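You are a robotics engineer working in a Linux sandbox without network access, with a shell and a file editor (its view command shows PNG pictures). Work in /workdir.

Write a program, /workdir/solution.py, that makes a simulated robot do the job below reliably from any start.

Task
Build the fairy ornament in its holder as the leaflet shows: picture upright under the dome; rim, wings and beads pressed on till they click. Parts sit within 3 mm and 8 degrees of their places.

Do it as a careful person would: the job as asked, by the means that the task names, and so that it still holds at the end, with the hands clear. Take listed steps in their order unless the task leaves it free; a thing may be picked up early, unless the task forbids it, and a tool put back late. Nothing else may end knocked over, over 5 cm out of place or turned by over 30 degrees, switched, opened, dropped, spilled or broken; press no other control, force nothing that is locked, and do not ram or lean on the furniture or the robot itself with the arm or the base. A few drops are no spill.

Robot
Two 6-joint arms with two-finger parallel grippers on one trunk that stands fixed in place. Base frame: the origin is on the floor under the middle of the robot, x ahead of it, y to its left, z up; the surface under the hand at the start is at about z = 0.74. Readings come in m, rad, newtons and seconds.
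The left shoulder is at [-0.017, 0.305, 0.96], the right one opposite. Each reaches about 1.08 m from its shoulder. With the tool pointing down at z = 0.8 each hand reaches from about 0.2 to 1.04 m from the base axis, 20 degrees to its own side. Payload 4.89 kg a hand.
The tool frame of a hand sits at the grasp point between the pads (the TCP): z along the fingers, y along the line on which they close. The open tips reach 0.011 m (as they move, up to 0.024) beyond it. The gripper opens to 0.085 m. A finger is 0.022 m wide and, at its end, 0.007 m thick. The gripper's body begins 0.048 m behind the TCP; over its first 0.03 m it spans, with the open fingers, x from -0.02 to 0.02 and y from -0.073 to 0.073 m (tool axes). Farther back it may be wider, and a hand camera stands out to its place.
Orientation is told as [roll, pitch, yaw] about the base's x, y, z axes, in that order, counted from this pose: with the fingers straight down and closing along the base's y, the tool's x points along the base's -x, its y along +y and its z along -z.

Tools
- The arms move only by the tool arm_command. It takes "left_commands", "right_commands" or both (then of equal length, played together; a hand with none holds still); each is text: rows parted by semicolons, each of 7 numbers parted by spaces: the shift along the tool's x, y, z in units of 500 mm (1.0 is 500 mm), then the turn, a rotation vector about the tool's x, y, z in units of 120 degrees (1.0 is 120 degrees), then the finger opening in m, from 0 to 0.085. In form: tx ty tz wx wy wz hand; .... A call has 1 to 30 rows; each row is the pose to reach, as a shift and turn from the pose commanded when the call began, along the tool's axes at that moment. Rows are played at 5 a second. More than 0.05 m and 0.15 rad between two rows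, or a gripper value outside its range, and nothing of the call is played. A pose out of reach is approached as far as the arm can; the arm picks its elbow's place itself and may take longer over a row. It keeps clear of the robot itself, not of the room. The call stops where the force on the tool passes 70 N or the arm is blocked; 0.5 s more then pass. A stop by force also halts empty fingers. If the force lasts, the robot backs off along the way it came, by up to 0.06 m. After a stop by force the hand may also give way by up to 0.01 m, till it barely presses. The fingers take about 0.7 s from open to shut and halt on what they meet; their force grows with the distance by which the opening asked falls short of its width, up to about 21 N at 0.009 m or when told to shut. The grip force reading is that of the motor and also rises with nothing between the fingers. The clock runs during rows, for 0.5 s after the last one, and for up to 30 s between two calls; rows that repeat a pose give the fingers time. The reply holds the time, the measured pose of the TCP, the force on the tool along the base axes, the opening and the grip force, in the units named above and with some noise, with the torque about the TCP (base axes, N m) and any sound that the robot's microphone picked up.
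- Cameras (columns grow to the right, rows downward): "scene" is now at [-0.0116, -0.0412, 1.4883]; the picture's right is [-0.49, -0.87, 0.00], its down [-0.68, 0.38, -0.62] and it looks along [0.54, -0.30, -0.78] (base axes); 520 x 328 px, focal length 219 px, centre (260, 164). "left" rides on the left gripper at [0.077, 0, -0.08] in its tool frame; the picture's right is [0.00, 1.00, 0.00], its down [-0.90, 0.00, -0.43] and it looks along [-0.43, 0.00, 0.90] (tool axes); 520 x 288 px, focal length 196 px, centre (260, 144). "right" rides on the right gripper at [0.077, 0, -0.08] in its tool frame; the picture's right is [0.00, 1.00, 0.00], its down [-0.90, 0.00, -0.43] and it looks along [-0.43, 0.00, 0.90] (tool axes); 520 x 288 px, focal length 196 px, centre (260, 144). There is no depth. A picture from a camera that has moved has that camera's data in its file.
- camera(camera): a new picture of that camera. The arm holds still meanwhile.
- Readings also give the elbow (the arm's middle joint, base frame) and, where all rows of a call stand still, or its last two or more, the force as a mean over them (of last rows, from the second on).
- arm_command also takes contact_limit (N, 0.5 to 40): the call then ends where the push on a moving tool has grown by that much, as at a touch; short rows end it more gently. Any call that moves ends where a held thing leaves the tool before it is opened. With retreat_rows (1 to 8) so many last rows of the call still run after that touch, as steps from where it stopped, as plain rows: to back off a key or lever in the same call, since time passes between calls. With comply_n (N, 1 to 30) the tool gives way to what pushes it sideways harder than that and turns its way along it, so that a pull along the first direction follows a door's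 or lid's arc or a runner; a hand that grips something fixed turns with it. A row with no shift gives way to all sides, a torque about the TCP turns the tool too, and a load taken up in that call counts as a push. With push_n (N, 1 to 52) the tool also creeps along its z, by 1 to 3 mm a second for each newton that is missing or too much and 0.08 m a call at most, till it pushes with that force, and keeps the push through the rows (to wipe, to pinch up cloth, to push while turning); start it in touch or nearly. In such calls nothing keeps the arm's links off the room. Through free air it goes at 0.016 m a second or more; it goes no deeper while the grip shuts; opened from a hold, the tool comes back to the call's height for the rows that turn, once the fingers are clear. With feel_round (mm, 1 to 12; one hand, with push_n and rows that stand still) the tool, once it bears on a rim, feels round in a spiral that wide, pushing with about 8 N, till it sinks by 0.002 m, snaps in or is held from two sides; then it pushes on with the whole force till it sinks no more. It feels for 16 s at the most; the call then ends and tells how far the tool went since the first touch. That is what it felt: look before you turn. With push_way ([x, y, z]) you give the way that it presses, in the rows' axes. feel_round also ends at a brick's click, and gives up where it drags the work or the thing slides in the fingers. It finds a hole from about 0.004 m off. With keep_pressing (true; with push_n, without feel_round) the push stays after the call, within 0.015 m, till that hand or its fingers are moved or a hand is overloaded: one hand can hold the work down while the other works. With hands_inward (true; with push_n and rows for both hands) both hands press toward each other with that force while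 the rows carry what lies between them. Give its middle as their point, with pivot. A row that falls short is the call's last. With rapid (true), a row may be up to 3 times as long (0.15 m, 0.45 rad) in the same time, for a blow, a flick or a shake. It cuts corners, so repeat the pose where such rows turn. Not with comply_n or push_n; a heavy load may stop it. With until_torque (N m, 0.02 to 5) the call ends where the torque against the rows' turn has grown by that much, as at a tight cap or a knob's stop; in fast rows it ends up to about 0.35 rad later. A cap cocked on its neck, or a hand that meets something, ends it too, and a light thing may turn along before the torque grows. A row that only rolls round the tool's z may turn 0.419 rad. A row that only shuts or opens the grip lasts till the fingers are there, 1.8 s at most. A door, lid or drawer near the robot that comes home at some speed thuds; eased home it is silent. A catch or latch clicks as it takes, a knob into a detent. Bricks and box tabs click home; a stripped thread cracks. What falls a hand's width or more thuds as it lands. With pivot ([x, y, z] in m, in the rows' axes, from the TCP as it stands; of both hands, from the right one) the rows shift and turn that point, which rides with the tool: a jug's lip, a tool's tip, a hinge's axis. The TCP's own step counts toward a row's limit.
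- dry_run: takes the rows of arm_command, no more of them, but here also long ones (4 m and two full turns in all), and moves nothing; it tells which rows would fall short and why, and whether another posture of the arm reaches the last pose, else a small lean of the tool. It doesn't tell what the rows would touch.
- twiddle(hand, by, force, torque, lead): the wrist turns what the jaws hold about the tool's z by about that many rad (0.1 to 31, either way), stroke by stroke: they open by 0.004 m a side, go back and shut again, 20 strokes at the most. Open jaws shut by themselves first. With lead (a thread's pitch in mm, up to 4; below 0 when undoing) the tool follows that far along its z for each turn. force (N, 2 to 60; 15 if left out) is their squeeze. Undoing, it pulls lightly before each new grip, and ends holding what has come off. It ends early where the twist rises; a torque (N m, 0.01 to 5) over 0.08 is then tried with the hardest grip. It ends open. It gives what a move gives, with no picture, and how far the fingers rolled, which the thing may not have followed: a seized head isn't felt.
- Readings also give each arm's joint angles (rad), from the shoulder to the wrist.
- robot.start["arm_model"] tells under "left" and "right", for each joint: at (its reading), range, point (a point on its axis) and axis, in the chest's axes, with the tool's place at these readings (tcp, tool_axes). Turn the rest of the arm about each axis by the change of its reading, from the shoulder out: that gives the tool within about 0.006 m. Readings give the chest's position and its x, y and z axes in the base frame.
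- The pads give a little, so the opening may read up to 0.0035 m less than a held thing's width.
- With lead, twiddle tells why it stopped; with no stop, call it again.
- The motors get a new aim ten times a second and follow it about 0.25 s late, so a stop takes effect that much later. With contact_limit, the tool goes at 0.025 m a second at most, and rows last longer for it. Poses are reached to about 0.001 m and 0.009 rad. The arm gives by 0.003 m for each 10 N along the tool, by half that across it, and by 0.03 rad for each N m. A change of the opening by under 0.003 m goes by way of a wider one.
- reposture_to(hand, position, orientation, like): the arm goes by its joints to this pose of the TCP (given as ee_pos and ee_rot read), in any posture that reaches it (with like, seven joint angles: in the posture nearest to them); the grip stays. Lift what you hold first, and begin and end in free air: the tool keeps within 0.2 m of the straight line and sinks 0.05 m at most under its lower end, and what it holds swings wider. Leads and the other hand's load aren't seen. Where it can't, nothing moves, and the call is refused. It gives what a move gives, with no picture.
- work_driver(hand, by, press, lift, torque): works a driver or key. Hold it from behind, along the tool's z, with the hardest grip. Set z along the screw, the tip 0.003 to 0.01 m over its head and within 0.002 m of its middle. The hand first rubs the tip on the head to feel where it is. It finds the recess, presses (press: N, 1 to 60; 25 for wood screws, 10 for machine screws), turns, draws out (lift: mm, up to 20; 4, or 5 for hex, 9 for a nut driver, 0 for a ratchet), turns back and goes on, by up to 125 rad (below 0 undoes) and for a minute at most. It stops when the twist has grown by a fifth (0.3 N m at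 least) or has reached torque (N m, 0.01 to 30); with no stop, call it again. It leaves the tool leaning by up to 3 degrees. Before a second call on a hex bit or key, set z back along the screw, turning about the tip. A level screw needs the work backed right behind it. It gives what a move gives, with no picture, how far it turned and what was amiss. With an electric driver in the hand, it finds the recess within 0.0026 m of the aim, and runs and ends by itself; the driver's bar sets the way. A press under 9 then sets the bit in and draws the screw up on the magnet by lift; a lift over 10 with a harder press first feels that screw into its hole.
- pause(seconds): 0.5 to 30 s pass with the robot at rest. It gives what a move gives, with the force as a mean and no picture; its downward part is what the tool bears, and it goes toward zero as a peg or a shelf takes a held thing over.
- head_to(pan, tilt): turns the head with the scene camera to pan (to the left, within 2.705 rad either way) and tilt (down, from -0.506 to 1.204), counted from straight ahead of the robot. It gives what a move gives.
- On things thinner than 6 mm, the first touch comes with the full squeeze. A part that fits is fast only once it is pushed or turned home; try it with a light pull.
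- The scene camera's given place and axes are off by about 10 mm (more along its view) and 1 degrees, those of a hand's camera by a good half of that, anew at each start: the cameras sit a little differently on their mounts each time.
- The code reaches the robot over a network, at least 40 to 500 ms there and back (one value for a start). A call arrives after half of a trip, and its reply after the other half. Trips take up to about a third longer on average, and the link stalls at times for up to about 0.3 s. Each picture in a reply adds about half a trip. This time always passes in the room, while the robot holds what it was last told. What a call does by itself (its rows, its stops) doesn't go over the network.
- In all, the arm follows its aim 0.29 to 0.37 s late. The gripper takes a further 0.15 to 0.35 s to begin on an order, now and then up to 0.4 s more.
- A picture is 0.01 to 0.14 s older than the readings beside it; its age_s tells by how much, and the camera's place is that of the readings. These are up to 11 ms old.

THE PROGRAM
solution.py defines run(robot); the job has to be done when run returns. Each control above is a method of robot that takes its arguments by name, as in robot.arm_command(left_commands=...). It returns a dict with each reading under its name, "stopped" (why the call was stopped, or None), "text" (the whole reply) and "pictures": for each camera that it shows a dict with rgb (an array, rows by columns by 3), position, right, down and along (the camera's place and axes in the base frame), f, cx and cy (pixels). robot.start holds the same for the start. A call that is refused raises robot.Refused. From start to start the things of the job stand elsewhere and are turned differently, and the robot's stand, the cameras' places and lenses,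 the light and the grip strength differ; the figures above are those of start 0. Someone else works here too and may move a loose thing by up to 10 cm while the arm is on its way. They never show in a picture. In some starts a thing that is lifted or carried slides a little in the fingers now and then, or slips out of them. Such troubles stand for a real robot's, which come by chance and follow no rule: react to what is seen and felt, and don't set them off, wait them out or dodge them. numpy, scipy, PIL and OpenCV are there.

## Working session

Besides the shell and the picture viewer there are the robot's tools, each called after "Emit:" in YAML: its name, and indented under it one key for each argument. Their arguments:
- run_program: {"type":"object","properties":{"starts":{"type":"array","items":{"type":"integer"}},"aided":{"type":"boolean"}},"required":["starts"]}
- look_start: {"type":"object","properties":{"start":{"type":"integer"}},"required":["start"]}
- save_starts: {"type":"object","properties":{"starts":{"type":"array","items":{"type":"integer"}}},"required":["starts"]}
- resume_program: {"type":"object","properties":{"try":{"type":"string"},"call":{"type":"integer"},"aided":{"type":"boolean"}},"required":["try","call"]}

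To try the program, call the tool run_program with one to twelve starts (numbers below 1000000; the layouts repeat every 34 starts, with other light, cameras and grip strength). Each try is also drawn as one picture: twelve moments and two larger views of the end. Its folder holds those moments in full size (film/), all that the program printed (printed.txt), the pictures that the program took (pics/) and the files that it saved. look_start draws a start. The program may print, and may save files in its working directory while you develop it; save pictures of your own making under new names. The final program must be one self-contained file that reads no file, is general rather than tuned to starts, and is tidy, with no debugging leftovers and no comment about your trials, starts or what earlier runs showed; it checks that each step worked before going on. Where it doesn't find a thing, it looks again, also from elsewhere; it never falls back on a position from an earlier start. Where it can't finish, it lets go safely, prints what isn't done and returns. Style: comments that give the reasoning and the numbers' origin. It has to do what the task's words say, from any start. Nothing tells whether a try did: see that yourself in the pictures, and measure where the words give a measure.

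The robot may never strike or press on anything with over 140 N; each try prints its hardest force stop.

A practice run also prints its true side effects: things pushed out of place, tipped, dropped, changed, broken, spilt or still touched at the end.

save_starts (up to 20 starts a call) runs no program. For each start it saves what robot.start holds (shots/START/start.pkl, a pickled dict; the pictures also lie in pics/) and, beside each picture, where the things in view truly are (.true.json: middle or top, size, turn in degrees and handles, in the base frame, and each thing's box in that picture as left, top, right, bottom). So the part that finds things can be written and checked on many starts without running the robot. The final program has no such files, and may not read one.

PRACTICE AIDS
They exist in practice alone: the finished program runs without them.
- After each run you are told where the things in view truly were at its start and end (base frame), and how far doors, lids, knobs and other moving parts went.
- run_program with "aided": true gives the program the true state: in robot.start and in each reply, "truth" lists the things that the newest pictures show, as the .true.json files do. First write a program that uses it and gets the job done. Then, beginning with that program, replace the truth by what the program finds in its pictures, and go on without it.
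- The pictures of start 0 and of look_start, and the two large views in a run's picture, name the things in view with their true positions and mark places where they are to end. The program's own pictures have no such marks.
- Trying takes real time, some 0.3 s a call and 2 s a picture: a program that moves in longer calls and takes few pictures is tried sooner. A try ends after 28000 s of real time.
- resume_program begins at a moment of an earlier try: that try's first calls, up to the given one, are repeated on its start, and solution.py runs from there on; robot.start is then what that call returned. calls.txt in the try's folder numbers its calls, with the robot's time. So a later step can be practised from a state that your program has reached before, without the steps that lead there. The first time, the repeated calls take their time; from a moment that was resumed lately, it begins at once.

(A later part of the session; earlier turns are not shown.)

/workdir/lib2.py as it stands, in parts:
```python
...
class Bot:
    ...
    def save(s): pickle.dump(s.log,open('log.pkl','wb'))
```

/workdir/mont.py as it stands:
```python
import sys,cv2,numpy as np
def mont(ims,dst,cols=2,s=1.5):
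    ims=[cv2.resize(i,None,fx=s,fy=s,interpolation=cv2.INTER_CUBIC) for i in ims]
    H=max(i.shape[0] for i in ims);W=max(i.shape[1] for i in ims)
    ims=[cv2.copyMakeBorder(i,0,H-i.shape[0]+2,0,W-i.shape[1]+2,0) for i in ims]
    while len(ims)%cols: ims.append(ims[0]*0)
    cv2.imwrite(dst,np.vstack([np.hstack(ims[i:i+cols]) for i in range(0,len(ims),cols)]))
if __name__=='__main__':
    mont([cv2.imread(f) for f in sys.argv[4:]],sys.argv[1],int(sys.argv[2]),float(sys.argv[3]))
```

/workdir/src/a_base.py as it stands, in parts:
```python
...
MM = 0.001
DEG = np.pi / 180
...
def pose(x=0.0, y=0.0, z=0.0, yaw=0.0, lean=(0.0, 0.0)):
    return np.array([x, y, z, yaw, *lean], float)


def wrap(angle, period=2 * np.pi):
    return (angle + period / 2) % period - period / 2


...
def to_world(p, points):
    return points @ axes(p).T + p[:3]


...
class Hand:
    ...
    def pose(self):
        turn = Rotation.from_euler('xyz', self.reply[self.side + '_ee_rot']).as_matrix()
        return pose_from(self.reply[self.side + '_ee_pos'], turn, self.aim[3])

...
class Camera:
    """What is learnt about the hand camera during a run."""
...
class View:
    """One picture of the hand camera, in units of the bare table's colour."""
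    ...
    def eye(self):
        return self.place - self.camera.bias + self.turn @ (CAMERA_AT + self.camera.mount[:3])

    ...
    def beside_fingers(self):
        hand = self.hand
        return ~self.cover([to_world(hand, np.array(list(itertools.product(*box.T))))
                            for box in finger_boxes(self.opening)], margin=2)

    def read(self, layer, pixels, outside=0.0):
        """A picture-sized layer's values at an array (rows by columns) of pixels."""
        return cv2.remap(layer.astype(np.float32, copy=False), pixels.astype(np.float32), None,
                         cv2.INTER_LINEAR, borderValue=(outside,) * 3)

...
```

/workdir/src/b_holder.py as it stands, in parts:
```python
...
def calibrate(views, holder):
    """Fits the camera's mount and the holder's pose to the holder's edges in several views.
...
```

View /workdir/v/a.png

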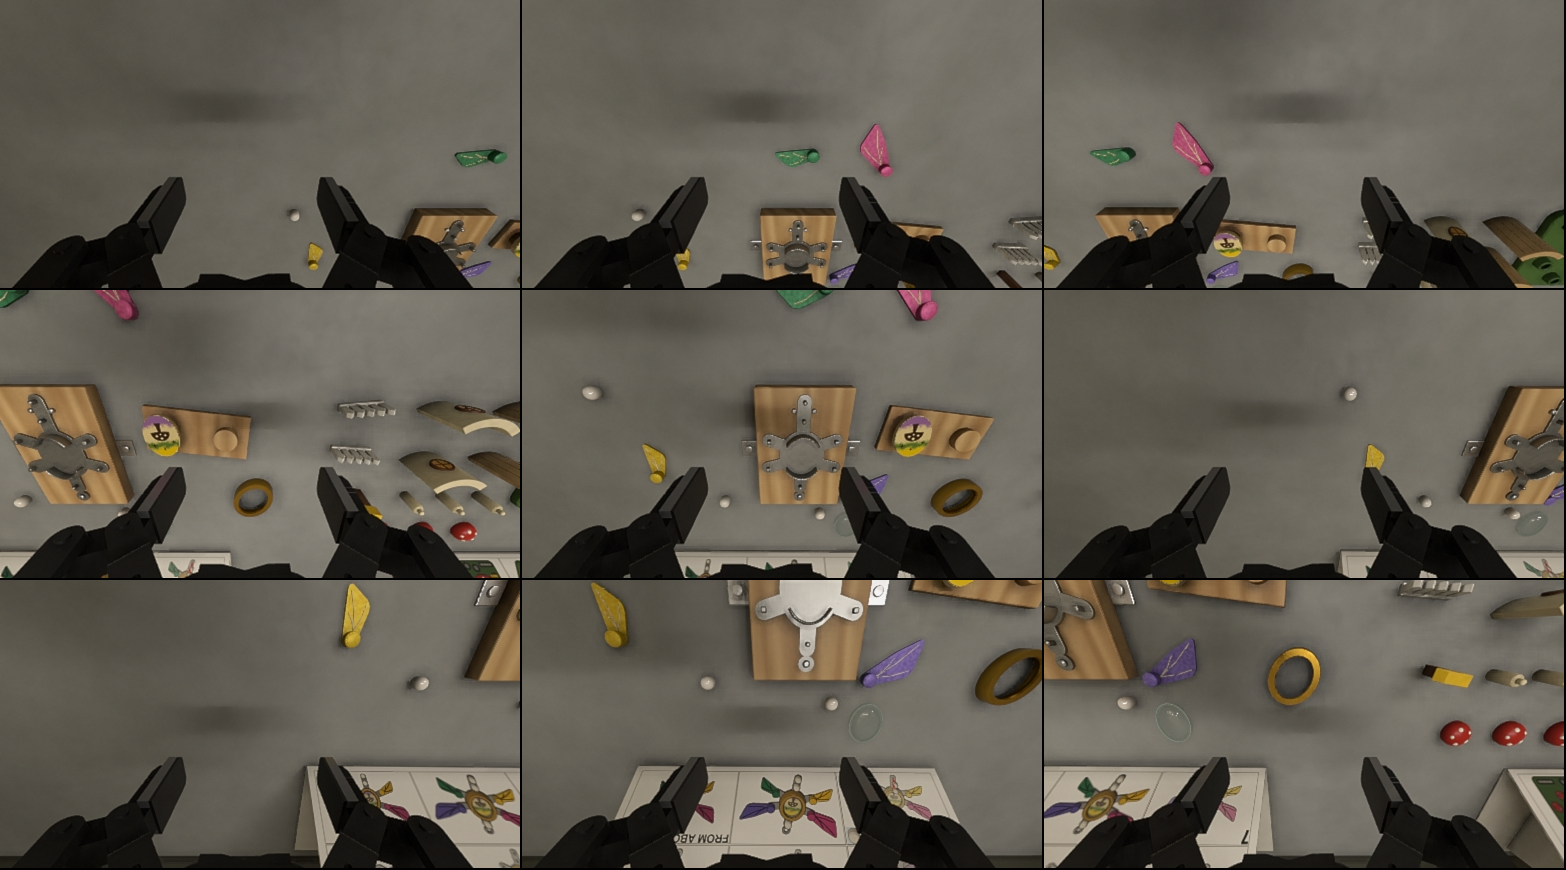

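View /workdir/v/b.png

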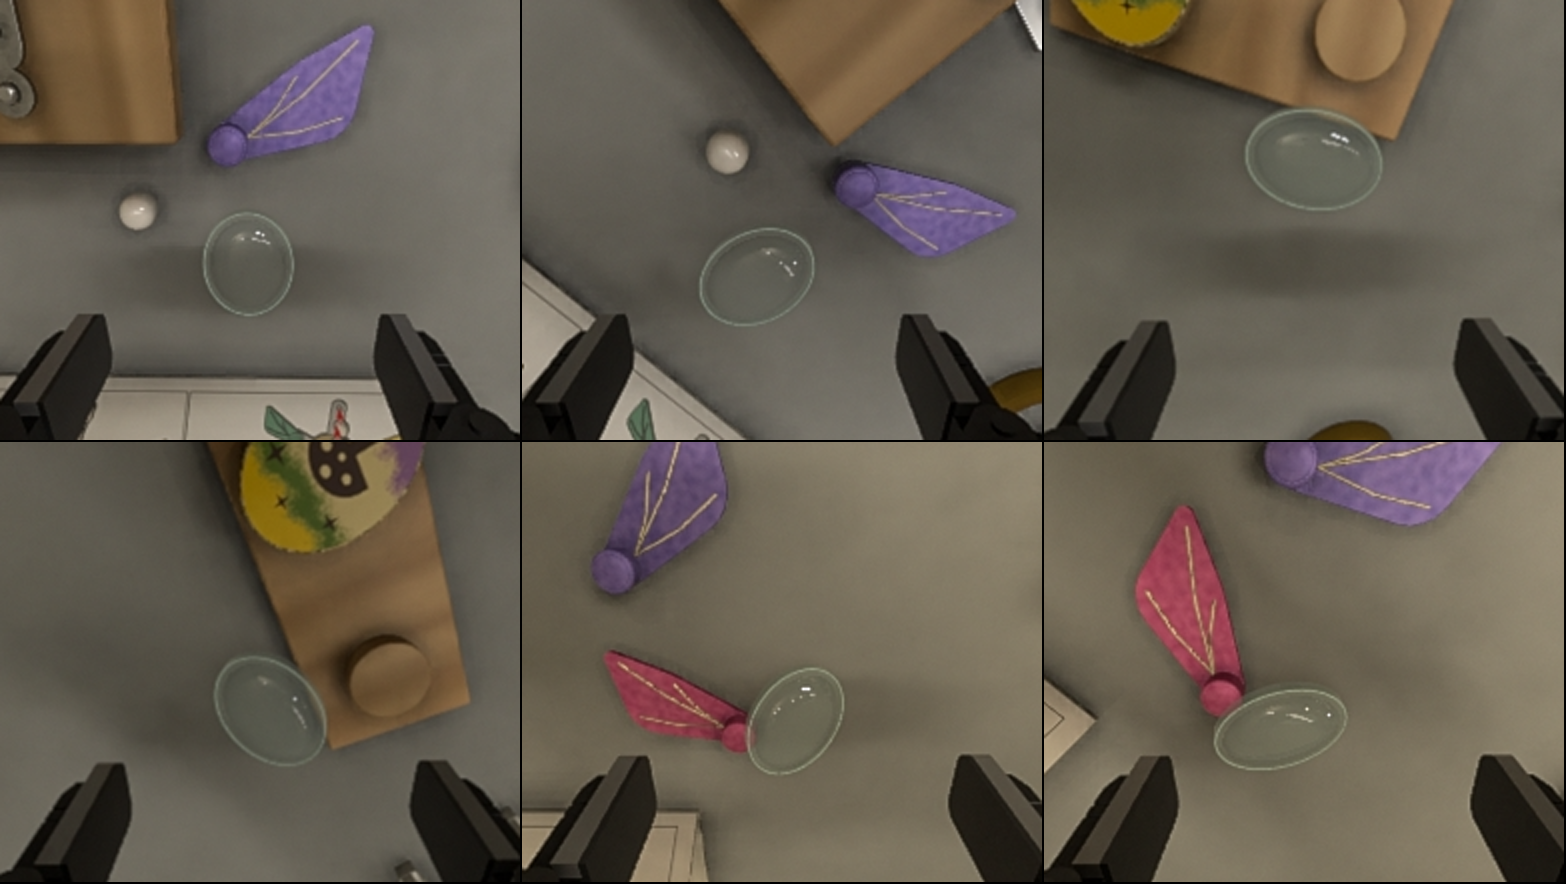

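```bash
cd /workdir && cat > t2.py <<'E'
exec(open('src/a_base.py').read()+open('src/b_holder.py').read())
import pickle,time
np.set_printoptions(suppress=True,precision=2,linewidth=150)
for s,H in((1,.76),(6,.66),(7,.56)):
  L=pickle.load(open(f'runs/008_start{s}/log.pkl','rb'))
  for tags in (('holder',),('holder','survey')):
    cam=Camera(); V=[View(q,.085,cam) for q in L]
    cam.bias=np.median([v.place-q['read']['right_ee_pos'] for v,q in zip(V,L)],0)
    U=[v for v,q in zip(V,L) if q['tag']=='holder']
    h,m=calibrate(U,pose(H+.003,-.321,.758))
    if len(tags)>1:
        U+=[v for v,q in zip(V,L) if q['tag']=='survey' and abs(v.eye[0]-H)<.2]
        h,m=calibrate(U,h)
    print(s,h*1000,round(m,3),cam.mount*1000)
  d=np.array([Rotation.from_matrix(v.turn@Rotation.from_euler('xyz',q['read']['right_ee_rot']).as_matrix().T).as_rotvec() for v,q in zip(V,L)])*1000
  print('rot bias',d.mean(0),d.std(0), 'white',cam.white,[int(np.median(q['rgb'][:100,:,1])) for q in L[8:]])
E
python t2.py
```

```text
1 [ 759.81 -320.    757.69   10.      0.      0.  ] 0.151 [-2.8   4.14 11.4   3.16 10.18 -9.02]
1 [ 759.83 -319.96  757.67    0.49    0.      0.  ] 0.188 [-2.24  4.69 11.4   5.77  5.98 -0.66]
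rot bias [ 0.61 -0.43  1.22] [0.85 0.51 0.61] white [115. 111. 101.] [88, 102, 107, 108, 103, 95, 91, 95, 100, 92, 96, 91, 97, 87, 108, 88, 95, 94]
6 [ 660.13 -320.11  757.33   -2.09    0.      0.  ] 0.161 [ 0.25 -4.06  3.53  0.38  6.82  9.66]
6 [ 660.12 -320.14  757.27    0.25    0.      0.  ] 0.185 [ 0.6  -4.54  3.47  2.06  9.77  7.78]
rot bias [-0.69 -1.26  0.49] [0.56 0.5  0.66] white [107. 102.  88.] [80, 99, 96, 89, 95, 83, 80, 92, 81, 93, 92, 94, 89, 87, 94, 74, 88, 82]
7 [ 559.88 -320.24  757.53    2.26    0.      0.  ] 0.188 [  3.81  -5.69  -1.73 -16.8   -2.57   1.5 ]
7 [ 559.85 -320.26  757.44   -0.4     0.      0.  ] 0.216 [  3.92  -5.53  -1.86 -16.35  -3.87   3.75]
rot bias [ 1.03 -0.01  1.08] [0.56 0.43 0.55] white [116. 106.  83.] [80, 101, 94, 109, 103, 109, 91, 100, 107, 94, 105, 109, 114, 97, 98, 90, 106, 114]
```

Emit:
run_program:
  starts: [23,31,39,52,60,49]
  aided: true

```text
start 23: the program ran to its end; ended at 102 s after 64 calls; force stops 0; side effects: none; picture: runs/009_start23/film.png
truly, at the start (base frame, m): dusted clay oval middle [0.649, -0.133, 0.761], turned -84.0 degrees; glass dome middle [0.792, -0.237, 0.758], turned -165.0 degrees; brass rim middle [0.745, -0.066, 0.747], turned 106.0 degrees; purple wing middle [0.505, -0.345, 0.746], turned 25.0 degrees; pink wing middle [0.776, -0.256, 0.746], turned 84.0 degrees; green wing middle [0.507, -0.172, 0.746], turned 102.0 degrees; yellow wing middle [0.665, -0.544, 0.746], turned -132.0 degrees; pearl bead middle [0.839, -0.35, 0.747], turned -152.0 degrees; pearl bead middle [0.513, -0.511, 0.747], turned -8.0 degrees; pearl bead middle [0.711, -0.455, 0.747], turned -180.0 degrees; picket fence middle [0.6, 0.045, 0.757], turned -85.0 degrees;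 drying rest middle [0.653, -0.097, 0.749], turned -96.0 degrees; picket fence middle [0.66, 0.045, 0.757], turned -94.0 degrees; window wall middle [0.602, 0.145, 0.771], turned -93.0 degrees; signpost middle [0.734, 0.066, 0.765], turned -100.0 degrees; window wall middle [0.672, 0.145, 0.771], turned -84.0 degrees
truly, at the end (base frame, m): dusted clay oval middle [0.649, -0.133, 0.761], turned -84.0 degrees; glass dome middle [0.792, -0.237, 0.758], turned -165.0 degrees; brass rim middle [0.745, -0.066, 0.747], turned 106.0 degrees; purple wing middle [0.505, -0.345, 0.746], turned 25.0 degrees; pink wing middle [0.776, -0.256, 0.746], turned 84.0 degrees; green wing middle [0.507, -0.172, 0.746], turned 102.0 degrees; yellow wing middle [0.665, -0.544, 0.746], turned -132.0 degrees; pearl bead middle [0.839, -0.35, 0.747], turned -152.0 degrees; pearl bead middle [0.513, -0.511, 0.747], turned -8.0 degrees; pearl bead middle [0.711, -0.455, 0.747], turned -180.0 degrees; ornament back middle [0.659, -0.32, 0.764], turned -90.0 degrees; drying rest middle [0.653, -0.097, 0.749], turned -96.0 degrees; leaflet middle [0.966, -0.326, 0.873], turned -91.0 degrees; picket fence middle [0.66, 0.045, 0.757], turned -94.0 degrees; picket fence middle [0.6, 0.045, 0.757], turned -85.0 degrees; signpost middle [0.734, 0.066, 0.765], turned -100.0 degrees
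over 0.78 [ 0.661 -0.323  0.758  0.   ]
close 0.87 [ 0.661 -0.324  0.758  0.   ]
cal [ 660.  -320.   757.9   -0.8] 0.145 [-0.3  4.6  1.9  2.2 -2.4 -2.4] bias [ 0.48 -0.6  -0.6 ] [0.00015 0.00012 0.00023]
{'name': 'glass dome', 'centre': [0.792, -0.237, 0.758], 'size': [0.042, 0.054, 0.012], 'yaw': -165.0, 'tilt': 0, 'foot_top_z': [0.752, 0.764]}

start 31: the program ran to its end; ended at 119 s after 64 calls; force stops 0; side effects: none; picture: runs/009_start31/film.png
truly, at the start (base frame, m): dusted clay oval middle [0.624, -0.24, 0.761], turned -65.0 degrees; glass dome middle [0.952, -0.001, 0.761], turned 155.0 degrees; brass rim middle [0.926, 0.004, 0.747], turned -112.0 degrees; purple wing middle [0.888, -0.583, 0.746], turned -7.0 degrees; pink wing middle [0.804, -0.035, 0.746], turned -101.0 degrees; green wing middle [0.729, -0.533, 0.746], turned 52.0 degrees; yellow wing middle [0.631, -0.351, 0.746], turned 128.0 degrees; pearl bead middle [0.668, -0.514, 0.747], turned 175.0 degrees; pearl bead middle [0.644, -0.64, 0.747], turned 34.0 degrees; pearl bead middle [0.916, -0.329, 0.747], turned 120.0 degrees; window wall middle [0.702, 0.145, 0.771], turned -93.0 degrees; picket fence middle [0.7, 0.045, 0.757], turned -85.0 degrees; plain wall middle [0.702, 0.24, 0.771], turned -86.0 degrees; window wall middle [0.772, 0.145, 0.771], turned -84.0 degrees; picket fence middle [0.76, 0.045, 0.757], turned -94.0 degrees; plain wall middle [0.772, 0.24, 0.771], turned -95.0 degrees
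truly, at the end (base frame, m): dusted clay oval middle [0.624, -0.24, 0.761], turned -65.0 degrees; glass dome middle [0.952, -0.001, 0.761], turned 155.0 degrees; brass rim middle [0.926, 0.004, 0.747], turned -112.0 degrees; purple wing middle [0.888, -0.583, 0.746], turned -7.0 degrees; pink wing middle [0.804, -0.035, 0.746], turned -101.0 degrees; green wing middle [0.729, -0.533, 0.746], turned 52.0 degrees; yellow wing middle [0.631, -0.351, 0.746], turned 128.0 degrees; pearl bead middle [0.668, -0.514, 0.747], turned 175.0 degrees; pearl bead middle [0.916, -0.329, 0.747], turned 120.0 degrees; ornament back middle [0.759, -0.32, 0.764], turned -90.0 degrees; drying rest middle [0.616, -0.204, 0.749], turned -77.0 degrees; leaflet middle [1.062, -0.322, 0.873], turned -92.0 degrees; picket fence middle [0.76, 0.045, 0.757], turned -94.0 degrees; picket fence middle [0.7, 0.045, 0.757], turned -85.0 degrees; signpost middle [0.834, 0.066, 0.765], turned -100.0 degrees
over 0.78 [ 0.766 -0.317  0.758  0.   ]
close 0.76 [ 0.762 -0.317  0.758  0.   ]
cal [ 759.8 -320.   757.7   -7.5] 0.153 [  3.4  -2.3 -11.7   1.1  -4.1   1.5] bias [ 0.25 -0.9  -0.72] [2.2e-04 2.2e-04 5.0e-05]
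{'name': 'glass dome', 'centre': [0.952, -0.001, 0.761], 'size': [0.042, 0.054, 0.012], 'yaw': 155.0, 'tilt': 0, 'foot_top_z': [0.755, 0.767]}

start 39: the program ran to its end; ended at 118 s after 64 calls; force stops 0; side effects: none; picture: runs/009_start39/film.png
truly, at the start (base frame, m): dusted clay oval middle [0.634, -0.194, 0.761], turned -59.0 degrees; glass dome middle [0.811, -0.235, 0.746], turned -4.0 degrees; brass rim middle [0.927, -0.075, 0.747], turned 32.0 degrees; purple wing middle [0.783, -0.505, 0.746], turned 155.0 degrees; pink wing middle [0.833, -0.122, 0.746], turned 9.0 degrees; green wing middle [0.646, -0.498, 0.746], turned -145.0 degrees; yellow wing middle [0.757, -0.624, 0.746], turned 99.0 degrees; pearl bead middle [0.829, -0.617, 0.747], turned 55.0 degrees; pearl bead middle [0.565, -0.27, 0.747], turned -46.0 degrees; pearl bead middle [0.586, -0.655, 0.747], turned -14.0 degrees; window wall middle [0.652, 0.095, 0.771], turned -93.0 degrees; picket fence middle [0.65, -0.005, 0.757], turned -85.0 degrees; window wall middle [0.722, 0.095, 0.771], turned -84.0 degrees; picket fence middle [0.71, -0.005, 0.757], turned -94.0 degrees; signpost middle [0.784, 0.016, 0.765], turned -100.0 degrees; plain wall middle [0.652, 0.19, 0.771], turned -86.0 degrees
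truly, at the end (base frame, m): dusted clay oval middle [0.634, -0.194, 0.761], turned -59.0 degrees; glass dome middle [0.811, -0.235, 0.746], turned -4.0 degrees; brass rim middle [0.927, -0.075, 0.747], turned 32.0 degrees; purple wing middle [0.783, -0.505, 0.746], turned 155.0 degrees; pink wing middle [0.833, -0.122, 0.746], turned 9.0 degrees; green wing middle [0.646, -0.498, 0.746], turned -145.0 degrees; yellow wing middle [0.757, -0.624, 0.746], turned 99.0 degrees; pearl bead middle [0.829, -0.617, 0.747], turned 55.0 degrees; pearl bead middle [0.565, -0.27, 0.747], turned -46.0 degrees; ornament back middle [0.709, -0.37, 0.764], turned -90.0 degrees; drying rest middle [0.622, -0.159, 0.749], turned -71.0 degrees; leaflet middle [0.997, -0.361, 0.873], turned -89.0 degrees; picket fence middle [0.71, -0.005, 0.757], turned -94.0 degrees; picket fence middle [0.65, -0.005, 0.757], turned -85.0 degrees; signpost middle [0.784, 0.016, 0.765], turned -100.0 degrees
over 0.78 [ 0.703 -0.368  0.758  0.   ]
close 0.91 [ 0.705 -0.366  0.758  0.   ]
cal [ 709.9 -370.3  757.9    1.5] 0.137 [ 4.5 -7.3 -1.  -5.7 13.8  7.7] bias [-0.16 -0.97 -0.72] [2.1e-04 9.0e-05 8.0e-05]
{'name': 'glass dome', 'centre': [0.811, -0.235, 0.746], 'size': [0.042, 0.054, 0.012], 'yaw': -4.0, 'tilt': 0, 'foot_top_z': [0.74, 0.752]}

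start 52: the program ran to its end; ended at 91 s after 64 calls; force stops 0; side effects: none; picture: runs/009_start52/film.png
truly, at the start (base frame, m): dusted clay oval middle [0.808, -0.146, 0.761], turned -72.0 degrees; glass dome middle [0.886, -0.177, 0.746], turned -7.0 degrees; brass rim middle [0.946, -0.053, 0.747], turned -131.0 degrees; purple wing middle [0.763, -0.706, 0.746], turned 40.0 degrees; pink wing middle [0.619, -0.26, 0.746], turned 8.0 degrees; green wing middle [0.955, -0.332, 0.746], turned 95.0 degrees; yellow wing middle [0.662, -0.414, 0.746], turned 125.0 degrees; pearl bead middle [0.941, -0.473, 0.747], turned 142.0 degrees; pearl bead middle [0.648, -0.322, 0.747], turned 87.0 degrees; pearl bead middle [0.723, -0.21, 0.747], turned 34.0 degrees; picket fence middle [0.75, 0.045, 0.757], turned -85.0 degrees; window wall middle [0.752, 0.145, 0.771], turned -93.0 degrees; picket fence middle [0.81, 0.045, 0.757], turned -94.0 degrees; window wall middle [0.822, 0.145, 0.771], turned -84.0 degrees; plain wall middle [0.752, 0.24, 0.771], turned -86.0 degrees; drying rest middle [0.804, -0.109, 0.749], turned -84.0 degrees
truly, at the end (base frame, m): dusted clay oval middle [0.808, -0.146, 0.761], turned -72.0 degrees; glass dome middle [0.886, -0.177, 0.746], turned -7.0 degrees; brass rim middle [0.946, -0.053, 0.747], turned -131.0 degrees; pink wing middle [0.619, -0.26, 0.746], turned 8.0 degrees; green wing middle [0.955, -0.332, 0.746], turned 95.0 degrees; yellow wing middle [0.662, -0.414, 0.746], turned 125.0 degrees; pearl bead middle [0.941, -0.473, 0.747], turned 142.0 degrees; pearl bead middle [0.648, -0.322, 0.747], turned 87.0 degrees; pearl bead middle [0.723, -0.21, 0.747], turned 34.0 degrees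; ornament back middle [0.809, -0.32, 0.764], turned -90.0 degrees; drying rest middle [0.804, -0.109, 0.749], turned -84.0 degrees; leaflet middle [1.113, -0.309, 0.873], turned -88.0 degrees; picket fence middle [0.81, 0.045, 0.757], turned -94.0 degrees; picket fence middle [0.75, 0.045, 0.757], turned -85.0 degrees; signpost middle [0.884, 0.066, 0.765], turned -100.0 degrees
over 0.78 [ 0.823 -0.326  0.758  0.   ]
close 0.8 [ 0.816 -0.326  0.758  0.   ]
cal [ 809.8 -320.   758.2   -1.6] 0.166 [-2.6  5.3 -6.9  5.1  1.7  7. ] bias [-0.26 -0.83 -0.69] [0.00011 0.00016 0.00015]
{'name': 'glass dome', 'centre': [0.886, -0.177, 0.746], 'size': [0.042, 0.054, 0.012], 'yaw': -7.0, 'tilt': 0, 'foot_top_z': [0.74, 0.752]}

start 60: the program ran to its end; ended at 96 s after 61 calls; force stops 0; side effects: none; picture: runs/009_start60/film.png
truly, at the start (base frame, m): dusted clay oval middle [0.795, -0.113, 0.761], turned -58.0 degrees; brass rim middle [0.891, -0.217, 0.747], turned -164.0 degrees; purple wing middle [0.662, -0.195, 0.746], turned -144.0 degrees; pink wing middle [0.891, -0.059, 0.746], turned 116.0 degrees; green wing middle [0.667, -0.409, 0.746], turned -133.0 degrees; yellow wing middle [0.93, -0.441, 0.746], turned -8.0 degrees; pearl bead middle [0.78, -0.464, 0.747], turned -108.0 degrees; pearl bead middle [0.852, -0.521, 0.747], turned 18.0 degrees; pearl bead middle [0.854, -0.636, 0.747], turned -170.0 degrees; window wall middle [0.752, 0.145, 0.771], turned -93.0 degrees; picket fence middle [0.75, 0.045, 0.757], turned -85.0 degrees; ornament back middle [0.809, -0.32, 0.764], turned -90.0 degrees; plain wall middle [0.752, 0.24, 0.771], turned -86.0 degrees; picket fence middle [0.81, 0.045, 0.757], turned -94.0 degrees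; window wall middle [0.822, 0.145, 0.771], turned -84.0 degrees; drying rest middle [0.782, -0.079, 0.749], turned -70.0 degrees
truly, at the end (base frame, m): dusted clay oval middle [0.795, -0.113, 0.761], turned -58.0 degrees; glass dome middle [0.835, -0.208, 0.746], turned -170.0 degrees; brass rim middle [0.891, -0.217, 0.747], turned -164.0 degrees; purple wing middle [0.662, -0.195, 0.746], turned -144.0 degrees; pink wing middle [0.891, -0.059, 0.746], turned 116.0 degrees; green wing middle [0.667, -0.409, 0.746], turned -133.0 degrees; yellow wing middle [0.93, -0.441, 0.746], turned -8.0 degrees; pearl bead middle [0.78, -0.464, 0.747], turned -108.0 degrees; pearl bead middle [0.852, -0.521, 0.747], turned 18.0 degrees; pearl bead middle [0.854, -0.636, 0.747], turned -170.0 degrees; ornament back middle [0.809, -0.32, 0.764], turned -90.0 degrees; drying rest middle [0.782, -0.079, 0.749], turned -70.0 degrees; leaflet middle [1.119, -0.32, 0.873], turned -90.0 degrees; picket fence middle [0.81, 0.045, 0.757], turned -94.0 degrees; picket fence middle [0.75, 0.045, 0.757], turned -85.0 degrees; signpost middle [0.884, 0.066, 0.765], turned -100.0 degrees
over 0.66 [ 0.802 -0.329  0.758  0.   ]
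close 0.77 [ 0.81  -0.326  0.758  0.   ]
cal [ 810.  -319.9  757.9   -1.9] 0.149 [-2.8  4.5  8.9 -4.3  8.1  3.8] bias [ 0.94  0.04 -0.71] [1.8e-04 1.9e-04 9.0e-05]
{'name': 'glass dome', 'centre': [0.835, -0.208, 0.746], 'size': [0.042, 0.054, 0.012], 'yaw': -170.0, 'tilt': 0, 'foot_top_z': [0.74, 0.752]}

start 49: the program ran to its end; ended at 98 s after 64 calls; force stops 0; side effects: none; picture: runs/009_start49/film.png
truly, at the start (base frame, m): dusted clay oval middle [0.623, -0.132, 0.761], turned -77.0 degrees; glass dome middle [0.74, 0.002, 0.746], turned -168.0 degrees; brass rim middle [0.804, -0.329, 0.747], turned -152.0 degrees; purple wing middle [0.712, -0.452, 0.746], turned 65.0 degrees; pink wing middle [0.775, -0.044, 0.746], turned -69.0 degrees; green wing middle [0.819, -0.222, 0.746], turned 104.0 degrees; yellow wing middle [0.601, -0.602, 0.746], turned -135.0 degrees; pearl bead middle [0.776, -0.503, 0.747], turned -112.0 degrees; pearl bead middle [0.479, -0.335, 0.747], turned 26.0 degrees; pearl bead middle [0.498, -0.404, 0.747], turned 15.0 degrees; picket fence middle [0.6, 0.045, 0.757], turned -85.0 degrees; window wall middle [0.602, 0.145, 0.771], turned -93.0 degrees; picket fence middle [0.66, 0.045, 0.757], turned -94.0 degrees; drying rest middle [0.622, -0.095, 0.749], turned -89.0 degrees; ornament back middle [0.659, -0.32, 0.764], turned -90.0 degrees; window wall middle [0.672, 0.145, 0.771], turned -84.0 degrees
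truly, at the end (base frame, m): dusted clay oval middle [0.623, -0.132, 0.761], turned -77.0 degrees; glass dome middle [0.713, 0.016, 0.746], turned -169.0 degrees; brass rim middle [0.804, -0.329, 0.747], turned -152.0 degrees; purple wing middle [0.712, -0.452, 0.746], turned 65.0 degrees; pink wing middle [0.775, -0.044, 0.746], turned -69.0 degrees; green wing middle [0.819, -0.222, 0.746], turned 104.0 degrees; yellow wing middle [0.601, -0.602, 0.746], turned -135.0 degrees; pearl bead middle [0.776, -0.503, 0.747], turned -112.0 degrees; pearl bead middle [0.479, -0.335, 0.747], turned 26.0 degrees; pearl bead middle [0.498, -0.404, 0.747], turned 15.0 degrees; ornament back middle [0.659, -0.32, 0.764], turned -90.0 degrees; drying rest middle [0.622, -0.095, 0.749], turned -89.0 degrees; leaflet middle [0.969, -0.32, 0.873], turned -90.0 degrees; picket fence middle [0.66, 0.045, 0.757], turned -94.0 degrees; picket fence middle [0.6, 0.045, 0.757], turned -85.0 degrees; signpost middle [0.734, 0.066, 0.765], turned -100.0 degrees
over 0.84 [ 0.67  -0.317  0.758  0.   ]
close 0.88 [ 0.67  -0.319  0.758  0.   ]
cal [ 6.599e+02 -3.202e+02  7.580e+02 -4.000e-01] 0.193 [ -8.9   0.5  -4.8  -3.9 -10.1  -0.7] bias [ 0.47 -0.55 -0.6 ] [0.00023 0.00011 0.00022]
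{'name': 'glass dome', 'centre': [0.74, 0.002, 0.746], 'size': [0.042, 0.054, 0.012], 'yaw': -168.0, 'tilt': 0, 'foot_top_z': [0.74, 0.752]}
```

```bash
cd /workdir && cat > ds.py <<'E'
import pickle,time,glob,sys
from mont import mont
SRC=''.join(open(f).read() for f in sorted(glob.glob('src/[a-e]_*.py')))
exec(SRC)
np.set_printoptions(suppress=True,precision=2,linewidth=170)
RUNS=sorted(glob.glob('runs/00[89]_*'))
import os
def load(r):
    L=pickle.load(open(r+'/log.pkl','rb')); cam=Camera(); V=[View(q,q['read']['right_gripper_width'],cam) for q in L]
    cam.bias=np.median([v.place-q['read']['right_ee_pos'] for v,q in zip(V,L)],0)
    for v,q in zip(V,L): v.tag=q['tag']; v.truth=q['truth']; v.rgb=q['rgb']
    if os.path.exists(r+'/cal.npy'): x=np.load(r+'/cal.npy'); cam.mount=x[:6]; h=x[6:]
    else:
        H=[t for q in L for t in q['truth'] if t['name']=='ornament back'][0]['centre']
        U=[v for v in V if v.tag=='holder']; h,m=calibrate(U,pose(H[0],H[1],.758))
        h,m=calibrate(U+[v for v in V if v.tag=='survey' and abs(v.eye[0]-H[0])<.2],h); np.save(r+'/cal.npy',np.r_[cam.mount,h])
    for v in V: v.clear=v.beside_fingers()
    return V,h
BOSS={'pink wing':(-16.1,-23.4),'purple wing':(-16.1,23.4),'yellow wing':(13,-15.2),'green wing':(13,15.2)}
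def truth(views):
    T={}
    for v in views:
        for t in v.truth:
            p=pose(*t['centre'][:2],t['centre'][2]-t['size'][2]/2,wrap((t['yaw']+90)*DEG))
            if t['name'] in BOSS: p[:2]=to_world(p,np.r_[BOSS[t['name']],0]*MM)[:2]
            T[t['name'],round(p[0],2),round(p[1],2)]=p
    return [(k[0],p) for k,p in T.items()]
E
cat > t5.py <<'E'
from ds import *
ims=[]
for r in (RUNS[0],RUNS[4],RUNS[3]):
    V,h=load(r); v=[v for v in V if v.tag=='survey'][8 if r!=RUNS[3] else 7]
    g=np.log(v.image[...,1]+.1); 
    sm=cv2.GaussianBlur(g,(0,0),.7)
    xx,yy,xy=[cv2.Sobel(sm,-1,a,b,ksize=3)/4 for a,b in((2,0),(0,2),(1,1))]
    ridge=-((xx+yy)/2-np.hypot((xx-yy)/2,xy))
    grad=np.hypot(cv2.Sobel(sm,-1,1,0),cv2.Sobel(sm,-1,0,1))/8
    im=cv2.GaussianBlur(v.image,(0,0),1); t=(im[...,1]-im[...,0])/im.mean(2)
    f=lambda a:cv2.cvtColor((np.clip(a,0,1)*255).astype(np.uint8),cv2.COLOR_GRAY2BGR)
    ims+=[f(ridge/.06),f(grad/.12),f(t/.2+.3)]
mont(ims,'v/a.png',3,1)
E
python t5.py
```

```text
(no output)
```

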